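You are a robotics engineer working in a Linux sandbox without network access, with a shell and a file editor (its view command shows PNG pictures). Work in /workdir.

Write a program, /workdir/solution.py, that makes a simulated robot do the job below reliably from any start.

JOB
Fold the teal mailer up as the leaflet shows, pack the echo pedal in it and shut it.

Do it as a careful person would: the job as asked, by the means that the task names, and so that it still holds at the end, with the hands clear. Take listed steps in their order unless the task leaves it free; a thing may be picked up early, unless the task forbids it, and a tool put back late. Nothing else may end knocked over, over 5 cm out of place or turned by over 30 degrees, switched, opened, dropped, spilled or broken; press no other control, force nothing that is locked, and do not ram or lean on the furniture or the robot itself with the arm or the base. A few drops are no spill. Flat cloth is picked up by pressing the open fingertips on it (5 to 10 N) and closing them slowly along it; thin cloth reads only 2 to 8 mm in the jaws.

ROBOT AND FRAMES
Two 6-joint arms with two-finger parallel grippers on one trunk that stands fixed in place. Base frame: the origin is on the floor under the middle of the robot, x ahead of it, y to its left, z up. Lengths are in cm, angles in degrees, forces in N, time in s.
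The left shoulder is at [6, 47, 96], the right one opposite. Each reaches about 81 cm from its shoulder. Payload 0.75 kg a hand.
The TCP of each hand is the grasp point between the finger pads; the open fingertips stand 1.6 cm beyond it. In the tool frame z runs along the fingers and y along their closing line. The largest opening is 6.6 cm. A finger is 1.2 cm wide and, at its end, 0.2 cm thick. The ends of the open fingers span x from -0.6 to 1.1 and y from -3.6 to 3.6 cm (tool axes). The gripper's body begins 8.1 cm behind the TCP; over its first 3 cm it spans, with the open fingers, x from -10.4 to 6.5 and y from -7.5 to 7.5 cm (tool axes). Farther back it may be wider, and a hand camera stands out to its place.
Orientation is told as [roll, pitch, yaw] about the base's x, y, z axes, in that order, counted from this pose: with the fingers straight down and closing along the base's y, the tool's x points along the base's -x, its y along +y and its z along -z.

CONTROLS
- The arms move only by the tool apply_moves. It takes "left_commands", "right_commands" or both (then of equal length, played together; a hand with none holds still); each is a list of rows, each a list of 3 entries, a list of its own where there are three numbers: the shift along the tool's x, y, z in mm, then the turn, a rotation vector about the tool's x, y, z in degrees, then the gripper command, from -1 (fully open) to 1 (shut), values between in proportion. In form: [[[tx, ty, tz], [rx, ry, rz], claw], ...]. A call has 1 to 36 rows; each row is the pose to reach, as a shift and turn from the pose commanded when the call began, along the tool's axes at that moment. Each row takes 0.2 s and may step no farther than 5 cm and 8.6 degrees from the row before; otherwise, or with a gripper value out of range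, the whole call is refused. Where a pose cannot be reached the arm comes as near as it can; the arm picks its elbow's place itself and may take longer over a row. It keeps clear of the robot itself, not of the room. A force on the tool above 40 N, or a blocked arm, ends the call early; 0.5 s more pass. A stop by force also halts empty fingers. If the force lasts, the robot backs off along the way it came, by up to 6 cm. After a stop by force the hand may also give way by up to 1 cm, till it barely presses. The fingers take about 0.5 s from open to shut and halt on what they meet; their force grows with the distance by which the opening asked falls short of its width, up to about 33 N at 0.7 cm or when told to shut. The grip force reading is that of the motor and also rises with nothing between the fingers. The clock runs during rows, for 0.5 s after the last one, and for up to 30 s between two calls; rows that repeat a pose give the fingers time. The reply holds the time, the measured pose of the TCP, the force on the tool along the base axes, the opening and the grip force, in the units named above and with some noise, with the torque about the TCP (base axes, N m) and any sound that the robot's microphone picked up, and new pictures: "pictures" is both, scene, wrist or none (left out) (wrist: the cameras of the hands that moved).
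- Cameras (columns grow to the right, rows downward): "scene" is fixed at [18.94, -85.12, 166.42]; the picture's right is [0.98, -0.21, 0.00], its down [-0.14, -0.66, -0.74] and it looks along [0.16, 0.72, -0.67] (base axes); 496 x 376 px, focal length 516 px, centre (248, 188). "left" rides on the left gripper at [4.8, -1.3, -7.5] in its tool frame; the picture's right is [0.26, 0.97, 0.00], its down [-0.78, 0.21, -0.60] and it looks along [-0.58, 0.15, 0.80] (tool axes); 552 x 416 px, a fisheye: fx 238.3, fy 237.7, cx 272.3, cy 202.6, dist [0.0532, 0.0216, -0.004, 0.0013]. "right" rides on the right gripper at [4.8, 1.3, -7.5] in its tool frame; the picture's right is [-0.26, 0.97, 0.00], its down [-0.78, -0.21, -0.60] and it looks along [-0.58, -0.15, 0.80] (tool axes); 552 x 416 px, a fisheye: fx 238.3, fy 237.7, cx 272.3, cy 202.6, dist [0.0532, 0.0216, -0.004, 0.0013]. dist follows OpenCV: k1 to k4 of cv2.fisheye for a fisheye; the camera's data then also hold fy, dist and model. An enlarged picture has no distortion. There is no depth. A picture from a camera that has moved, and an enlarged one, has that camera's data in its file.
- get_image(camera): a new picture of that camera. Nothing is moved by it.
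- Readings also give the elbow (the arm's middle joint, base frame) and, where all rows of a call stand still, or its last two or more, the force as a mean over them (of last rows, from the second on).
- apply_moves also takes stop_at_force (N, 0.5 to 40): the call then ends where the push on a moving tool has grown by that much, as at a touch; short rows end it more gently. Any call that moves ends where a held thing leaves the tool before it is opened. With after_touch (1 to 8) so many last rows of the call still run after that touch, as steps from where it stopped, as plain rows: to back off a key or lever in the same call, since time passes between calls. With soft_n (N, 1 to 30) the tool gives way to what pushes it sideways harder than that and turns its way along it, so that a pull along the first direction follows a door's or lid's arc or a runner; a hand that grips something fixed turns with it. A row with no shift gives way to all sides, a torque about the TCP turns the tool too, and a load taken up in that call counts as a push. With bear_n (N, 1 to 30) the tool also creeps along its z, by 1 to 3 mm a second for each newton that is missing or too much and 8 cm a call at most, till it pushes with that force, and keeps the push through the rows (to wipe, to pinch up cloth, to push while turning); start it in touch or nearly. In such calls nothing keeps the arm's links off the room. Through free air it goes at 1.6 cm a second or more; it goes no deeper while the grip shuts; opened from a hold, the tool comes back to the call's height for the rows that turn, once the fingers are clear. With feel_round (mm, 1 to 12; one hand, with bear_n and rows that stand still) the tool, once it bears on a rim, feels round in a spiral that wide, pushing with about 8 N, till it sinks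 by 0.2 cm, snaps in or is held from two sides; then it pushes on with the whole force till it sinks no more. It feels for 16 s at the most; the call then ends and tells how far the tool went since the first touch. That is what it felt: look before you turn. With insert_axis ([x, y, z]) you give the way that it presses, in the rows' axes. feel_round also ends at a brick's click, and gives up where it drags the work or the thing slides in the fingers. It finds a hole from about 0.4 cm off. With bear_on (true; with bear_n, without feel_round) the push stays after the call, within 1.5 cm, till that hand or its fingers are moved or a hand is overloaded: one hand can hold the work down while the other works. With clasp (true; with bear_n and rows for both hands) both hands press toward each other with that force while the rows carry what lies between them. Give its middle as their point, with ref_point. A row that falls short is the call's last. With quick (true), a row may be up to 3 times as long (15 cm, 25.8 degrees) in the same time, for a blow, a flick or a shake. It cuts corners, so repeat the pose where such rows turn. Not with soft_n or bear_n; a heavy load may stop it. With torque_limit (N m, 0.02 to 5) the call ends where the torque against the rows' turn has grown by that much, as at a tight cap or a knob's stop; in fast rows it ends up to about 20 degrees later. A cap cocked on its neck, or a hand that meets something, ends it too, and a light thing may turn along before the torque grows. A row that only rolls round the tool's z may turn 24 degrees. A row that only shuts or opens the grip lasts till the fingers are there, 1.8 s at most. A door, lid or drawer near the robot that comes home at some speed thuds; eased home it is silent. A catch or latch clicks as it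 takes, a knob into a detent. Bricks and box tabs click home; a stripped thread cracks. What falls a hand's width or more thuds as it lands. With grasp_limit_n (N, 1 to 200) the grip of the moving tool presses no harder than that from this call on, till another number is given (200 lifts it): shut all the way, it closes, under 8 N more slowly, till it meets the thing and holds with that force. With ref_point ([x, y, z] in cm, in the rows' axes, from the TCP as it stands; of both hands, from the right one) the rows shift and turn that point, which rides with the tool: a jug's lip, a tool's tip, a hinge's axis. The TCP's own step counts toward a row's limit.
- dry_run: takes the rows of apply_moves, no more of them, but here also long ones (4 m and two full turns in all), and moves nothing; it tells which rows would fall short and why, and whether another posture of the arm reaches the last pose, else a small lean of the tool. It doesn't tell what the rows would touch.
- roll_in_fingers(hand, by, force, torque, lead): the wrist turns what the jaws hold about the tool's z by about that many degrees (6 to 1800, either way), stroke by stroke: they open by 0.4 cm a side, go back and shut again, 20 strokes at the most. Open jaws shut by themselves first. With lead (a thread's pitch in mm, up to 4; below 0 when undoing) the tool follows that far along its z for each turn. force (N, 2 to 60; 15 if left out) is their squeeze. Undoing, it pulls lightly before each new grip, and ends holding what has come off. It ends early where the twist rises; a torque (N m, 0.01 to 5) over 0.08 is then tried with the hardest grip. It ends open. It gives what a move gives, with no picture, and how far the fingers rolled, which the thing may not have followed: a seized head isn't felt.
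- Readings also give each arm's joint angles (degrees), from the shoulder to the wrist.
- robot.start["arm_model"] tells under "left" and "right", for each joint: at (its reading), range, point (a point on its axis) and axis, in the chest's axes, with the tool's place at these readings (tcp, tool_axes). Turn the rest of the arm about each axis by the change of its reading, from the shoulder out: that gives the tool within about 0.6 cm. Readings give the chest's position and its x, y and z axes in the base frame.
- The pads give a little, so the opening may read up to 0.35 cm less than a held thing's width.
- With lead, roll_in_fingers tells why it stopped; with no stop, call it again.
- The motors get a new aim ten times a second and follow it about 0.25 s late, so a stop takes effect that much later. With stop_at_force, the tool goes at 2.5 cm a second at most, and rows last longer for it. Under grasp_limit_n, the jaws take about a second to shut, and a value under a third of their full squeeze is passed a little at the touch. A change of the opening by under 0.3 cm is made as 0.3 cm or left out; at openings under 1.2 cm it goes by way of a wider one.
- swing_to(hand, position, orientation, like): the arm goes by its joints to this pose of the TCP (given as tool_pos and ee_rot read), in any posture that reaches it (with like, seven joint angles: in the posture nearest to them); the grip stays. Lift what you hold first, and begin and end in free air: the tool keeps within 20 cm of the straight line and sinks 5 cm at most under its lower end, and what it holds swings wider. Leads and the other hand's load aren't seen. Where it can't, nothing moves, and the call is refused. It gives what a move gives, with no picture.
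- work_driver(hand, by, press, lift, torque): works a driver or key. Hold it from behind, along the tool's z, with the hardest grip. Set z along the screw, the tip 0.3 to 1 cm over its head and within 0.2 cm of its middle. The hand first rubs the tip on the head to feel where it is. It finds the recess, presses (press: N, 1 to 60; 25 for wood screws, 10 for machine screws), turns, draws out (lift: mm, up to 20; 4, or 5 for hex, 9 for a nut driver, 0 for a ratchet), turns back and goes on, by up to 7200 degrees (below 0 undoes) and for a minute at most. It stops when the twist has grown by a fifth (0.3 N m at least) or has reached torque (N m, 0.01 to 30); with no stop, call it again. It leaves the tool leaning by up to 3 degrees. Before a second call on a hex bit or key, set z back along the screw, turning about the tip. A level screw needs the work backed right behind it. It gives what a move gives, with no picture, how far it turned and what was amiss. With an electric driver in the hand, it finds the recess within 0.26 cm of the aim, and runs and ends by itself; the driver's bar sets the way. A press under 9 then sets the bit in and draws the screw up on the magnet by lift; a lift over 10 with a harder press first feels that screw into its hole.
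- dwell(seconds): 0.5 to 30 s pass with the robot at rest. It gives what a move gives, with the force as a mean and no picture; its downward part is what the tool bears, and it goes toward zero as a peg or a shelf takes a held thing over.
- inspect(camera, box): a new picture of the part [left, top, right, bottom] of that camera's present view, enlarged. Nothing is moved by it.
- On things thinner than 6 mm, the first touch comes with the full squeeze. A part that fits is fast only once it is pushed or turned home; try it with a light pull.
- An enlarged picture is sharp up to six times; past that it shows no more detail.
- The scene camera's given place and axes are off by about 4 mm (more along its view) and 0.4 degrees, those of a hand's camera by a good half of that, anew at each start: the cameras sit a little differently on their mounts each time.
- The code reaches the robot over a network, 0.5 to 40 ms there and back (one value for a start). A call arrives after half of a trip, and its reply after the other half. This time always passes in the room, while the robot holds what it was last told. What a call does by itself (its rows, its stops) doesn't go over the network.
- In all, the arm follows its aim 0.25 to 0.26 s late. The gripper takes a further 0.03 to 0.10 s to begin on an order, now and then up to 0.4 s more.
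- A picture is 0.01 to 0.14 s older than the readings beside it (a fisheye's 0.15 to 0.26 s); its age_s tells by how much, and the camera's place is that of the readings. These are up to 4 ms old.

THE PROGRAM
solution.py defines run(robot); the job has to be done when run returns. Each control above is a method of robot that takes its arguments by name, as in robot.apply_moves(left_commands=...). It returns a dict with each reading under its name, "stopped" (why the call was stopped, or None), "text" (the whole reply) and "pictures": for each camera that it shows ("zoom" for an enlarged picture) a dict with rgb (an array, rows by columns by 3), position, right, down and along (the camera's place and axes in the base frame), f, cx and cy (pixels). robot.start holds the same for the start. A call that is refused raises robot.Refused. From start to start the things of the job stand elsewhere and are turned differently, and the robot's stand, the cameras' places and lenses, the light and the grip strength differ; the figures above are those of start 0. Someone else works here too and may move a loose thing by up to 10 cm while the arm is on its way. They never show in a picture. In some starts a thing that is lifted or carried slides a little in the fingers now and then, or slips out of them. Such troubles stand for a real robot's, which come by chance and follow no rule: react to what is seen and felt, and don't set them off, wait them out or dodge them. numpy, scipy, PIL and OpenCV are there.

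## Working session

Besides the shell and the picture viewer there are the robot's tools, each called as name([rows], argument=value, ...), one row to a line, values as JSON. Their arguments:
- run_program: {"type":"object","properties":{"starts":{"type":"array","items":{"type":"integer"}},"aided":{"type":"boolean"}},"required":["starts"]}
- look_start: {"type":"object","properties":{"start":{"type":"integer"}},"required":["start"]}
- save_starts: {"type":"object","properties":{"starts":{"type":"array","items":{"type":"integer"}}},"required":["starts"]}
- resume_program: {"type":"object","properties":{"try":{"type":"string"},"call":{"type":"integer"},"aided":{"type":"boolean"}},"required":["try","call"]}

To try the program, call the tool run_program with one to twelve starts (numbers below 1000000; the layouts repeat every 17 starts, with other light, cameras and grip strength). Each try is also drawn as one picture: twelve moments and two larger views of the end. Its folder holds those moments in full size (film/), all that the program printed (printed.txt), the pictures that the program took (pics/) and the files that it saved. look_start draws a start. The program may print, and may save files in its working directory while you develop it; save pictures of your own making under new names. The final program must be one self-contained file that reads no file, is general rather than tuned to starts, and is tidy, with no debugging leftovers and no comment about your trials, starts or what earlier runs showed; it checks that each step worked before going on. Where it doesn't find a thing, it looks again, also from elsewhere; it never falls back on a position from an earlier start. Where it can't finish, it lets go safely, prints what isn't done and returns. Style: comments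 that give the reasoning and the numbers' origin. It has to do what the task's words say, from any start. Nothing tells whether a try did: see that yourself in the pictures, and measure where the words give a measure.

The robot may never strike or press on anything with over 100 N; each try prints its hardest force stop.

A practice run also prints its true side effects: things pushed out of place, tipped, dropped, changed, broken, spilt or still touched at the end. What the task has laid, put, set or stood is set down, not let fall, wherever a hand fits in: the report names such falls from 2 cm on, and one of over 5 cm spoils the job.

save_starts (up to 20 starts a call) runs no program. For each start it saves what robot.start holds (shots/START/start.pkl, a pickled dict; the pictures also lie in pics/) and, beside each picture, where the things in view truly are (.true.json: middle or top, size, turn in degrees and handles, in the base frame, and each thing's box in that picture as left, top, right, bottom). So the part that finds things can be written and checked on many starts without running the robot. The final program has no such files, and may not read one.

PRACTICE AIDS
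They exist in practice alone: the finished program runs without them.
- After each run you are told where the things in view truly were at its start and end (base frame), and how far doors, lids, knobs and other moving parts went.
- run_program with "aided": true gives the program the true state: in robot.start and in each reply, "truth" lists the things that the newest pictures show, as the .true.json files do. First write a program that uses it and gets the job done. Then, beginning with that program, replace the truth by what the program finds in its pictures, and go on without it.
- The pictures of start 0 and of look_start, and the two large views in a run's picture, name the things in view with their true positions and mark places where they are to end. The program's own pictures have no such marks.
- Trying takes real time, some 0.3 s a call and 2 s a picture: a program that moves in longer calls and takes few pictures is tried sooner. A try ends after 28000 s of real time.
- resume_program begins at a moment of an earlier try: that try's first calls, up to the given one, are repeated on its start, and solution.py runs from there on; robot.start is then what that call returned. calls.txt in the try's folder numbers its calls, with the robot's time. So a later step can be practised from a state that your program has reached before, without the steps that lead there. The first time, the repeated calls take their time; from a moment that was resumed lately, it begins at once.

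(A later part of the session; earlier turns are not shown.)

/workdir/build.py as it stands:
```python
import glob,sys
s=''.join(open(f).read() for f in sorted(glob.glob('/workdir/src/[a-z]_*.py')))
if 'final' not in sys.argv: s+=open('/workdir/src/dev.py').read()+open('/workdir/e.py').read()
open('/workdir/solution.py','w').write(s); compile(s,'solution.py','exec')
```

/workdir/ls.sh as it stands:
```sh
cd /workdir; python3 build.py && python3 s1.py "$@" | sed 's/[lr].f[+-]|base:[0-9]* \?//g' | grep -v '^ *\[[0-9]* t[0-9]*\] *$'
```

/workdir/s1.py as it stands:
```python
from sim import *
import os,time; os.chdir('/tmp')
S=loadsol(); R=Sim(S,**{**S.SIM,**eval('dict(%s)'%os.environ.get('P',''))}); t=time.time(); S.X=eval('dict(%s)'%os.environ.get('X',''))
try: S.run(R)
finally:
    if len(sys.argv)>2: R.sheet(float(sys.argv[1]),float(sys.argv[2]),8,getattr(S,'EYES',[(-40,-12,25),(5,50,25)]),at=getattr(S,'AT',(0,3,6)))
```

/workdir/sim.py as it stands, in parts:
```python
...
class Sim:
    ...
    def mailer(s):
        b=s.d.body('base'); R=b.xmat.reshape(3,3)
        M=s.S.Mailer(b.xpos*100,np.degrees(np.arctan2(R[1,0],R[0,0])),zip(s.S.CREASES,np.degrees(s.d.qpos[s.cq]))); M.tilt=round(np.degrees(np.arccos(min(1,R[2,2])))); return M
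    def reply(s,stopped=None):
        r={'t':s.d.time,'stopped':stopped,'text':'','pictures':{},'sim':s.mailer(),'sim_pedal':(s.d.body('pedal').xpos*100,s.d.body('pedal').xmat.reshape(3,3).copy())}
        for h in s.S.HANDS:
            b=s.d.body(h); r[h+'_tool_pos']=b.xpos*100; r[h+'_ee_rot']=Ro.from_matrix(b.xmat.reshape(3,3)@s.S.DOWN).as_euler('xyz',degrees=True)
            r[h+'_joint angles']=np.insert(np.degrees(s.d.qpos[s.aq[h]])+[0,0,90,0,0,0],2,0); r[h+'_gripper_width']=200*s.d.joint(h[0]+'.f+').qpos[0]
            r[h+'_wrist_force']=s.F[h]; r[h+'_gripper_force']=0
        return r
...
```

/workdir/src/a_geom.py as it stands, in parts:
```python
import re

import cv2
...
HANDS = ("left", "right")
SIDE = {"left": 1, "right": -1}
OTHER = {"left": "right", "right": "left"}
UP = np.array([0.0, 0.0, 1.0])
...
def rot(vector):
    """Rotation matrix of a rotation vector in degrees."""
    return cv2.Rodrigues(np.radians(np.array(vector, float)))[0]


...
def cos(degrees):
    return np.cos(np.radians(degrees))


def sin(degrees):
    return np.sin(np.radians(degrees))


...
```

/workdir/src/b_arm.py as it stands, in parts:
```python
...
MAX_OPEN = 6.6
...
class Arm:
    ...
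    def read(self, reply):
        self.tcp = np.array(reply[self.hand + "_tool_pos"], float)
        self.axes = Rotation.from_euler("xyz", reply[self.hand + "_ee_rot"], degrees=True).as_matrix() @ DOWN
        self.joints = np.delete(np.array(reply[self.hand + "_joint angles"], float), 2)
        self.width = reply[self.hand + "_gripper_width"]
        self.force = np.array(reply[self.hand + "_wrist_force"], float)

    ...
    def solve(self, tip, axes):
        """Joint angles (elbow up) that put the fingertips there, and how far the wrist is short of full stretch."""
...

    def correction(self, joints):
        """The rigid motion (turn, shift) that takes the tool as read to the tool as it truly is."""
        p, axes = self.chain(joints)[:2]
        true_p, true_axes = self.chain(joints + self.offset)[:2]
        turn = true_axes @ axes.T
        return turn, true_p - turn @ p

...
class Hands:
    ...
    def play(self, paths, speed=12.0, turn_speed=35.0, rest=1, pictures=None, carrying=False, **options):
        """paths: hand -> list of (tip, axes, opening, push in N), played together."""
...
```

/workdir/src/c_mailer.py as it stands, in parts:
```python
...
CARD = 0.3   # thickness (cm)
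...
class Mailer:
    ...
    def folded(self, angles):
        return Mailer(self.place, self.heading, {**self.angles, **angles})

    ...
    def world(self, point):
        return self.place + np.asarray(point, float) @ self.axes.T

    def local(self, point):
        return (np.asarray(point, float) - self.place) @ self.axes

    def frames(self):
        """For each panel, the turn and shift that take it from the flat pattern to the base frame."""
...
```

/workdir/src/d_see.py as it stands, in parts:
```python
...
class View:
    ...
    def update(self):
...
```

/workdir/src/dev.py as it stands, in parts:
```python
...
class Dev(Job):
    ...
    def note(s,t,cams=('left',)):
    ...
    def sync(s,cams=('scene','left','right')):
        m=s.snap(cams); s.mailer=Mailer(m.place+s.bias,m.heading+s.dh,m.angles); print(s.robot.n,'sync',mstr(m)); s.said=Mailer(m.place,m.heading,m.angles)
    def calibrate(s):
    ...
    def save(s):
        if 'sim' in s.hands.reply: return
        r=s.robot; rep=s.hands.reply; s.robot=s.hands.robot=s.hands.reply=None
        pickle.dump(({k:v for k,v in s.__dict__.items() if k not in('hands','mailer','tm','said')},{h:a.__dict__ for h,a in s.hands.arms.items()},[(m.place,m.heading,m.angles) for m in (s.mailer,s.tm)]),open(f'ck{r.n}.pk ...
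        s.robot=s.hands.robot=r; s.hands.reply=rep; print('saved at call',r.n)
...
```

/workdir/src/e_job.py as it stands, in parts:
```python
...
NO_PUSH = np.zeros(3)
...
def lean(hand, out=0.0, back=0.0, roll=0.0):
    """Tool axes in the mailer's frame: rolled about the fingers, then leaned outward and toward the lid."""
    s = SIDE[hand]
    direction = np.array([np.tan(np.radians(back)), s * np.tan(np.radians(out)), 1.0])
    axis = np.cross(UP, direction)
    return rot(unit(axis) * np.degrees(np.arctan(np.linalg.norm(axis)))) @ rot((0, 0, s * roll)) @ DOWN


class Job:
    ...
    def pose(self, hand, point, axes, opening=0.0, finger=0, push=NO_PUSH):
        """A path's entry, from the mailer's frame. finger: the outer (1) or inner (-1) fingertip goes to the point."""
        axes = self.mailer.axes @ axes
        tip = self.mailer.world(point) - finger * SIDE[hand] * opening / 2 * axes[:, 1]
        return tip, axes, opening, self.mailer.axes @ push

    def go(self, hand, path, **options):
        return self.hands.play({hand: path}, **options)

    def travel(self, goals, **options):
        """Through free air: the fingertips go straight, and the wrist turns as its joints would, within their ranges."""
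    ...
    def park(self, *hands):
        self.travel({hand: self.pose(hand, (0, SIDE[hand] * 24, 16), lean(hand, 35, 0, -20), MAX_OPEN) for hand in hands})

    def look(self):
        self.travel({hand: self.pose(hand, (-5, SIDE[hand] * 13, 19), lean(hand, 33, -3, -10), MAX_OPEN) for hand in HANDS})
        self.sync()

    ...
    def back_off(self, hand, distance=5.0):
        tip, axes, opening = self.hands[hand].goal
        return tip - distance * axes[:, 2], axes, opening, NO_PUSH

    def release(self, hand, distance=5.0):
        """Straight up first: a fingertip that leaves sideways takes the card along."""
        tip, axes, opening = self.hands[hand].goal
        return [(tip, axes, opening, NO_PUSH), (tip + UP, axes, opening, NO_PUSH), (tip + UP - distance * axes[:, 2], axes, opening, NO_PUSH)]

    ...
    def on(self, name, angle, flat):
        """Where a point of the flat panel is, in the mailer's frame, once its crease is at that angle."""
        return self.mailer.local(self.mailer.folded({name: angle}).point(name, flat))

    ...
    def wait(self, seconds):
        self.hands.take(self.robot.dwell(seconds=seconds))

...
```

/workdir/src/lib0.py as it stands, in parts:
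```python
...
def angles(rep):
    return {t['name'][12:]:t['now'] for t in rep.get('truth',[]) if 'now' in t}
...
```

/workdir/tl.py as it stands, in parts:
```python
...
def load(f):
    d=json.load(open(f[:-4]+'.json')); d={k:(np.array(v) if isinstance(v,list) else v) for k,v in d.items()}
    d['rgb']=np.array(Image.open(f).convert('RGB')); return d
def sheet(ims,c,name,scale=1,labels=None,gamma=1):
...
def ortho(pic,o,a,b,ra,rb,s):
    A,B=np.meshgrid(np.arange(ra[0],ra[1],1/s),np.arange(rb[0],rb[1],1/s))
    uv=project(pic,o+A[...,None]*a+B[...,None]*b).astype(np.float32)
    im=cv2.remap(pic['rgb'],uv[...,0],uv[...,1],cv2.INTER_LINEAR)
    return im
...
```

View /workdir/m1.png

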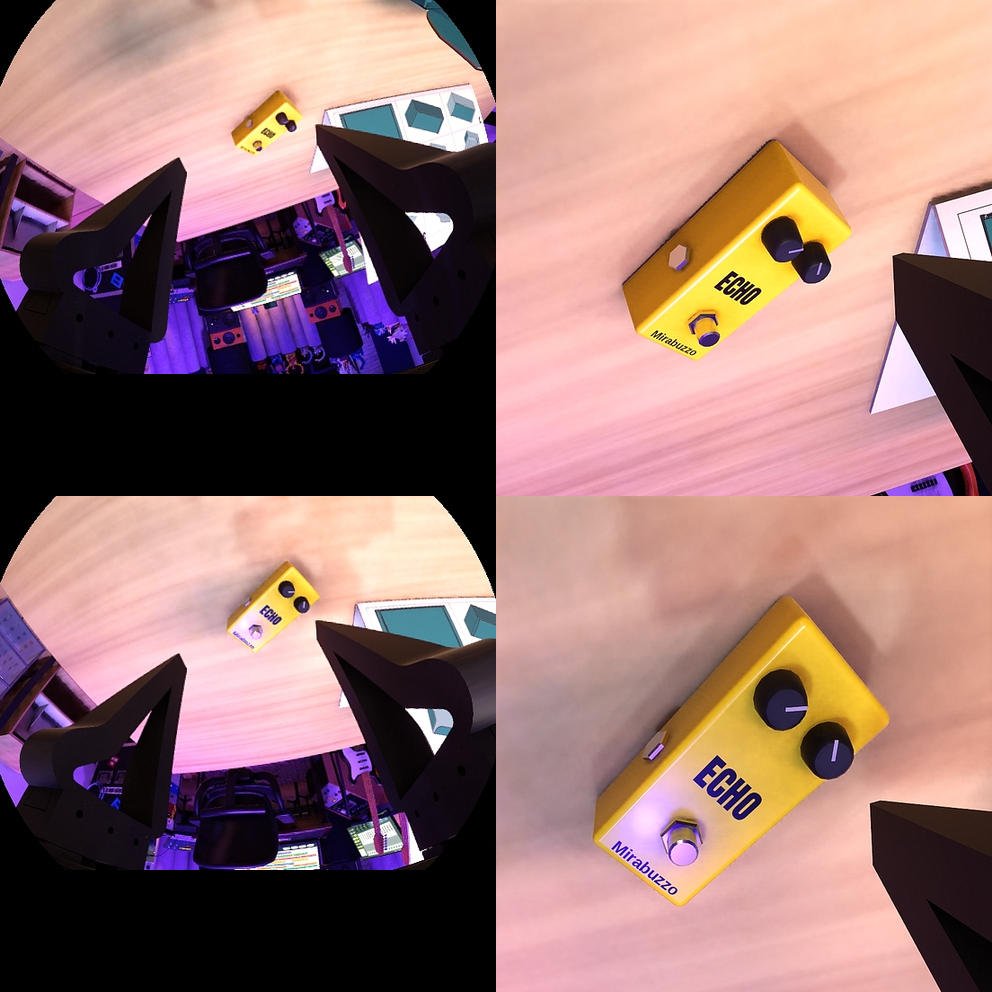

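```bash
cd /workdir; python3 - <<'E'
from tl import *
import pickle
ims=[]
for k in range(17):
    T={}
    for f in glob.glob(f'shots/{k}/pics/*.true.json'):
        j=json.load(open(f)); j=j if isinstance(j,list) else j.get('things',j)
        for t in j: T[t['name']]=t
    p=T.get('echo pedal'); m=T['teal mailer']
    st=pickle.load(open(f'shots/{k}/start.pkl','rb'))
    print(k,p and (p['centre'][:2],p['yaw']),m['centre'][:2],m['yaw']+90,[n for n in T if 'mailer' not in n and 'echo' not in n], np.round(st['pictures']['scene']['position']))
    pic=st['pictures']['scene']; pic={a:(np.array(b) if isinstance(b,list) else b) for a,b in pic.items()}
    im=ortho(pic,np.array([0,0,74.]),np.array([0,-1,0]),np.array([-1,0,0]),(-45,45),(-85,-10),2.6)
    ims.append(im)
sheet(ims,6,'m1.png',1,labels=list(range(17)))
E
```

```text
0 ([58.2, -22.6], 115.0) [32.8, 9.0] 14.0 [] [ 19. -85. 166.]
1 ([57.8, -24.1], -3.0) [38.4, 11.0] 5.0 [] [ 31.  54. 160.]
2 ([53.1, -23.7], -111.0) [25.9, 6.5] 3.0 [] [ 16.   0. 177.]
3 ([59.6, -21.4], -81.0) [35.9, 0.0] -27.0 [] [ 32. -94. 162.]
4 ([60.3, -23.7], 88.0) [30.9, 4.0] 21.0 [] [ -28. -136.  213.]
5 ([57.5, -24.1], -72.0) [34.3, 7.0] -26.0 [] [ 27.  64. 146.]
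6 ([55.9, -22.1], -94.0) [30.5, 0.3] 34.0 [] [ 18.  62. 146.]
7 ([52.3, -21.7], -93.0) [31.0, -0.5] 5.0 [] [ 20.  64. 141.]
8 ([52.9, -24.3], 166.0) [31.5, -6.5] 29.0 [] [ 25.  65. 145.]
9 ([57.5, -24.2], 22.0) [33.0, 4.2] 23.0 [] [ 32. -71. 138.]
10 ([60.5, -25.0], 32.0) [31.6, -4.0] 19.0 [] [ -8. -43. 156.]
11 ([54.3, -24.2], -100.0) [29.7, -6.5] 36.0 [] [ 29.  75. 134.]
12 ([60.2, -23.4], 91.0) [34.1, -3.5] 11.0 [] [ 17.  43. 152.]
13 ([52.4, -23.7], 79.0) [29.5, -0.3] 16.0 [] [ 16. -52. 160.]
14 ([55.8, -24.8], -17.0) [30.4, -1.0] -27.0 [] [-24. -84. 213.]
15 ([59.2, -23.2], 109.0) [35.8, 6.9] -20.0 [] [-17. -46. 135.]
16 ([64.0, -16.9], -179.0) [37.0, 1.3] -30.0 [] [ 22. -69. 133.]
```

View /workdir/m1.png

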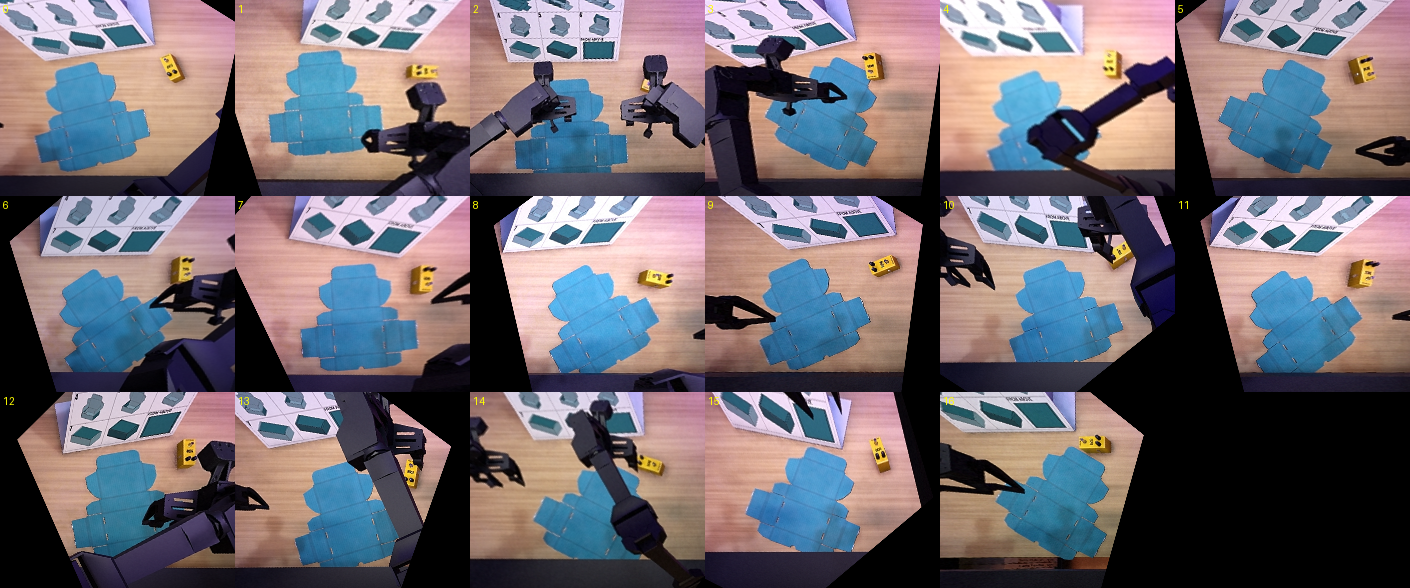

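```bash
cd /workdir; cat >> src/e_job.py <<'E'

    def grasp_pedal(self, hand):
        """The tool's axes in the pedal's frame, and that frame, for which the arm has most to spare."""
        place, heading = self.pedal
        best = None
        for turn, roll, tilt in itertools.product((0, 180), (-90, 90), (0, -5, -10, -15, 5, 10, 15)):
            frame = rot((0, 0, heading + turn))
            for out in (15, 22, 30):
                axes = lean(hand, out, tilt, roll)
                spare = min(self.hands[hand].spare(place + 1.3 * UP, frame @ axes), self.hands[hand].spare(place + 7 * UP, frame @ axes),
                            self.hands[hand].spare(self.mailer.world((-1, 0, 2)), self.mailer.axes @ lean(hand, out, -4, roll)))
                score = min(spare, 1.0) - 0.02 * abs(tilt) - 0.002 * out
                if best is None or score > best[0]:
                    best = score, frame, out, tilt, roll
        print("grasp", best[0], best[2:])
        return best[1:]

    def pack(self, hand):
        frame, out, tilt, roll = self.grasp_pedal(hand)
        place, axes = self.pedal[0], frame @ lean(hand, out, tilt, roll)
        at = lambda z, opening, back=0.0: (place + z * UP - back * axes[:, 2], axes, opening, NO_PUSH)
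        self.travel({hand: at(1.2, MAX_OPEN, 8)})
        self.go(hand, [at(1.2, MAX_OPEN)], speed=8)
        self.go(hand, [at(1.2, 0)] * 2)
        print("width", self.hands[hand].width)
        inside = lambda u, v, z, opening=0.0, press=0.0: self.pose(hand, (u, SIDE[hand] * v, z), lean(hand, out, -4, roll), opening, push=-press * UP)
        self.go(hand, [at(3.5, 0)], speed=6, carrying=True)
        self.travel({hand: inside(-2.5, 22, 3.5)}, carrying=True)
        self.go(hand, [inside(-2.5, 17, 9), inside(-2.5, 2, 9), inside(-0.6, 0, 7.5)], carrying=True)
        self.go(hand, [inside(-0.6, 0, 2.5)], speed=8, carrying=True)
        self.go(hand, [inside(-0.6, 0, 1.5, 0, 4)], speed=3)
        self.note("down", (hand,))
        self.go(hand, [inside(-0.6, 0, 1.5, 5.0), inside(-0.6, 0, 1.5, 5.0), inside(-0.6, 1.5, 7.5, 5.0), inside(-4, 5, 12, 5.0)], speed=8)

    def on_flap(self, hand, angle, opening=0.0, out=0.0, slant=35.0):
        """The hand's pose as it holds the tuck flap by its faces, with the flap at that angle."""
        s = SIDE[hand]
        turn, shift = self.mailer.folded({"flap": angle}).frames()["flap"]
        z, x = np.array([-cos(slant), -s * sin(slant), 0]), np.array([-sin(slant), s * cos(slant), 0])
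        axes = turn @ np.column_stack([x, np.cross(z, x), z])
        return shift + turn @ (25.8, s * 3.5, CARD / 2) - out * axes[:, 2], axes, opening, NO_PUSH

    def hold_flap(self, hand):
        angle = self.mailer.angles["flap"]
        self.travel({hand: self.on_flap(hand, angle, 5.0, 6.0)})
        self.go(hand, [self.on_flap(hand, angle, 5.0), self.on_flap(hand, angle), self.on_flap(hand, angle)], speed=8)

    def let_flap_go(self, hand, angle):
        self.go(hand, [self.on_flap(hand, angle), self.on_flap(hand, angle, 3.0), self.on_flap(hand, angle, 3.0, 6.0)], speed=8)

    def fold_wing(self, hand, to=160.0):
        name, s = hand + " wing", SIDE[hand]
        at = lambda a: self.pose(hand, self.on(name, a, (18.0, s * 12.4, -0.4)), lean(hand, 56, -np.interp(a, (60, 150), (0, 35))))
        first = at(-15)
        self.travel({hand: (first[0] - 7 * first[1][:, 2], *first[1:])})
        self.go(hand, [first], speed=8)
        self.go(hand, [at(a) for a in np.linspace(0, to, 12)], speed=5)
        self.wait(4)
        self.note(name, (hand,))
        self.go(hand, [at(a) for a in np.linspace(to, 75, 6)[1:]], speed=6)
        self.go(hand, [self.back_off(hand, 7)])

    def fold_flap(self, hand, to=112.0):
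        self.go(hand, [self.on_flap(hand, a) for a in np.linspace(self.mailer.angles["flap"], to, 9)], speed=6)
        self.wait(3)
        self.note("flap", (hand,))
        self.go(hand, [self.on_flap(hand, a) for a in (100, 85)], speed=6)
        self.let_flap_go(hand, 68)

    def shut(self, hand):
        """hand brings the lid down; the other one tucks the flap in."""
        other, s = OTHER[hand], SIDE[hand]
        box = self.mailer.folded({"back": 88})

        def on_lid(a, off=0.0, press=0.0):
            point = box.local(box.folded({"lid": a}).point("lid", (19.0, s * 3.5, -0.3 - off)))
            return self.pose(hand, point, lean(hand, 50, np.interp(a, (0, 50), (20, 0))), push=-press * UP)

        def on_tuck(a, flap, off=0.0):
            point = box.local(box.folded({"lid": a, "flap": flap}).point("flap", (25.5, -s * 2.5, -0.3 - off)))
            return self.pose(other, point, lean(other, 52, -30))
        first = on_lid(self.mailer.angles["lid"], 2.5)
        self.travel({hand: (first[0] - 9 * first[1][:, 2], *first[1:])})
        self.go(hand, [first], speed=10)
        self.go(hand, [on_lid(a) for a in np.linspace(self.mailer.angles["lid"], 55, 7)], speed=4)
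        self.note("lid", (hand,))
        self.travel({other: on_tuck(55, 55, 5)})
        self.go(other, [on_tuck(55, a) for a in np.linspace(55, 116, 6)], speed=4)
        self.note("tuck", (other,))
        self.hands.play({hand: [on_lid(a) for a in (62, 68, 74)], other: [on_tuck(a, 116) for a in (62, 68, 74)]}, speed=2)
        self.note("in", (other,))
        self.go(other, [on_tuck(72, 100, 1.0), self.back_off(other, 7)], speed=6)
        self.go(hand, [on_lid(82), on_lid(92), on_lid(92, 0, 6)], speed=2)
        self.wait(5)
        self.note("shut", (hand,))
        self.go(hand, self.release(hand, 7), speed=6)
E
python3 - <<'E'
s=open('src/a_geom.py').read()
s=s.replace("import re\n","import itertools\nimport re\n",1); open('src/a_geom.py','w').write(s)
s=open('src/b_arm.py').read()
s=s.replace("    def correction(self",'''    def spare(self, tip, axes):
        """How far a pose is from the arm's limits and from a straight wrist; from 1 on it is comfortable."""
        q, slack = self.solve(tip, axes)
        return min(slack / 2.5, (175 - abs(q[3])) / 30, (175 - abs(q[5])) / 20, (q[4] - 10) / 15, (126 - q[4]) / 10)

    def correction(self''');open('src/b_arm.py','w').write(s)
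E
cat > e.py <<'E'
A={'back':85,'front':90}
for h in HANDS: A.update({h+' back ear':89.5,h+' front ear':89.5,h+' outer':89.5,h+' top':88,h+' inner':92})
SIM=dict(place=(39.5,2.8),heading=-1.5,angles=A,mu_card=.7,mu_finger=1.5,pedal=(60.5,-25,122))
def steps(J):
    if 'sim' in J.hands.reply: J.calibrate(); J.park(*HANDS); J.sync()
    else: J.load('034_start10',230)
    J.pedal=np.array([60.5,-25,74])+J.bias,32.
    J.pack('right'); J.look(); J.save()
    if 'sim' in J.hands.reply: print(J.mailer.local(J.hands.reply['sim_pedal'][0]))
    for h in HANDS:
        J.hold_flap(OTHER[h]); J.park(h); J.fold_wing(h)
        if h=='left': J.let_flap_go(OTHER[h],J.mailer.angles['flap'])
        else: J.fold_flap(OTHER[h])
        J.look(); J.save()
    J.park(*HANDS); J.shut('right'); J.look(); J.save()
E
sh ls.sh
```

```text
3 sync [39.50 2.80 h-1.5] front90 back85 l.O90 l.W88 l.I92 l.fe90 l.be89 r.O90 r.W88 r.I92 r.fe90 r.be89
grasp 0.947581052031529 (22, 0, 90)
   [6 t13] r.f-|pedal:33 r.f+|pedal:33
width 4.3876275284228905
   [10 t27] r.rail~lid=0.6
   [11 t28] pedal|base:10
11 down tab[9.16 0.11] w4.39 g0
13 sync [39.50 2.80 h-1.5] front88 back84 l.O90 l.W88 l.I92 l.fe89 l.be89 r.O90 r.W88 r.I92 r.fe89 r.be89
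[-0.59 -0.08  1.99]
   [15 t41] r.f+|flap:28 r.f-|flap:28
20 left wing l.wg161 tab[9.17 0.11] w-0.15 g0
24 sync [39.41 2.78 h-1.1] front89 back84 l.O90 l.W88 l.I92 l.fe89 l.be90 l.wg103 r.O90 r.W88 r.I92 r.fe90 r.be90
   [26 t65] l.f+|flap:28 l.f-|flap:28
31 right wing r.wg162 tab[9.17 0.11] w-0.15 g0
   [34 t83] l.rail~front=0.2 l.rail~Louter=0.4 l.rail~Ltop=0.1 l.rail~Linner=0.3 l.rail~Lfront_ear=0.5 l LIMIT slack19 q[ 20.  10. -80.]
35 flap [41.0 3.0 h-4] back86 lid4 flap106 l.wg101 r.wg103 tab[9.17 0.11] w0.22 g0
38 sync [41.05 3.01 h-4.0] front90 back87 lid1 flap65 l.O90 l.W88 l.I92 l.fe89 l.be89 l.wg101 r.O90 r.W88 r.I92 r.fe90 r.be89 r.wg103
42 lid back91 lid49 tab[9.17 0.11] w-0.15 g0
44 tuck back84 lid60 flap107 tab[9.17 0.11] w-0.15 g0
45 in lid79 tab[9.16 0.11] w-0.15 g0
   [47 t117] r.f+|lid:3 r.f-|lid:3 base|flap:4
48 shut front84 back89 lid93 flap86 r.wg101 tab[9.15 0.11] w-0.15 g0
50 sync [41.12 2.96 h-4.2] front84 back90 lid92 flap87 l.O89 l.W88 l.I92 l.fe90 l.be89 l.wg99 r.O89 r.W88 r.I92 r.fe90 r.be89 r.wg101
```

```bash
cd /workdir; ls; wc -l src/*.py e.py sim.py tl.py
```

```text
build.py
cal.pkl
cal1.py
cal2.py
cal3.py
cal4.py
cal5.py
e.py
geo.py
ls.sh
m1.png
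m2.png
mx.sh
pics
q1.py
runs
s1.py
s2.py
shots
sim.py
solution.py
src
start0
t1.py
t2.py
t3.py
t4.py
tl.py
   60 src/a_geom.py
  201 src/b_arm.py
  112 src/c_mailer.py
  196 src/d_see.py
  114 src/dev.py
  335 src/e_job.py
   24 src/kin0.py
   85 src/lib0.py
   44 src/model0.py
   15 e.py
  161 sim.py
   47 tl.py
 1394 total
```

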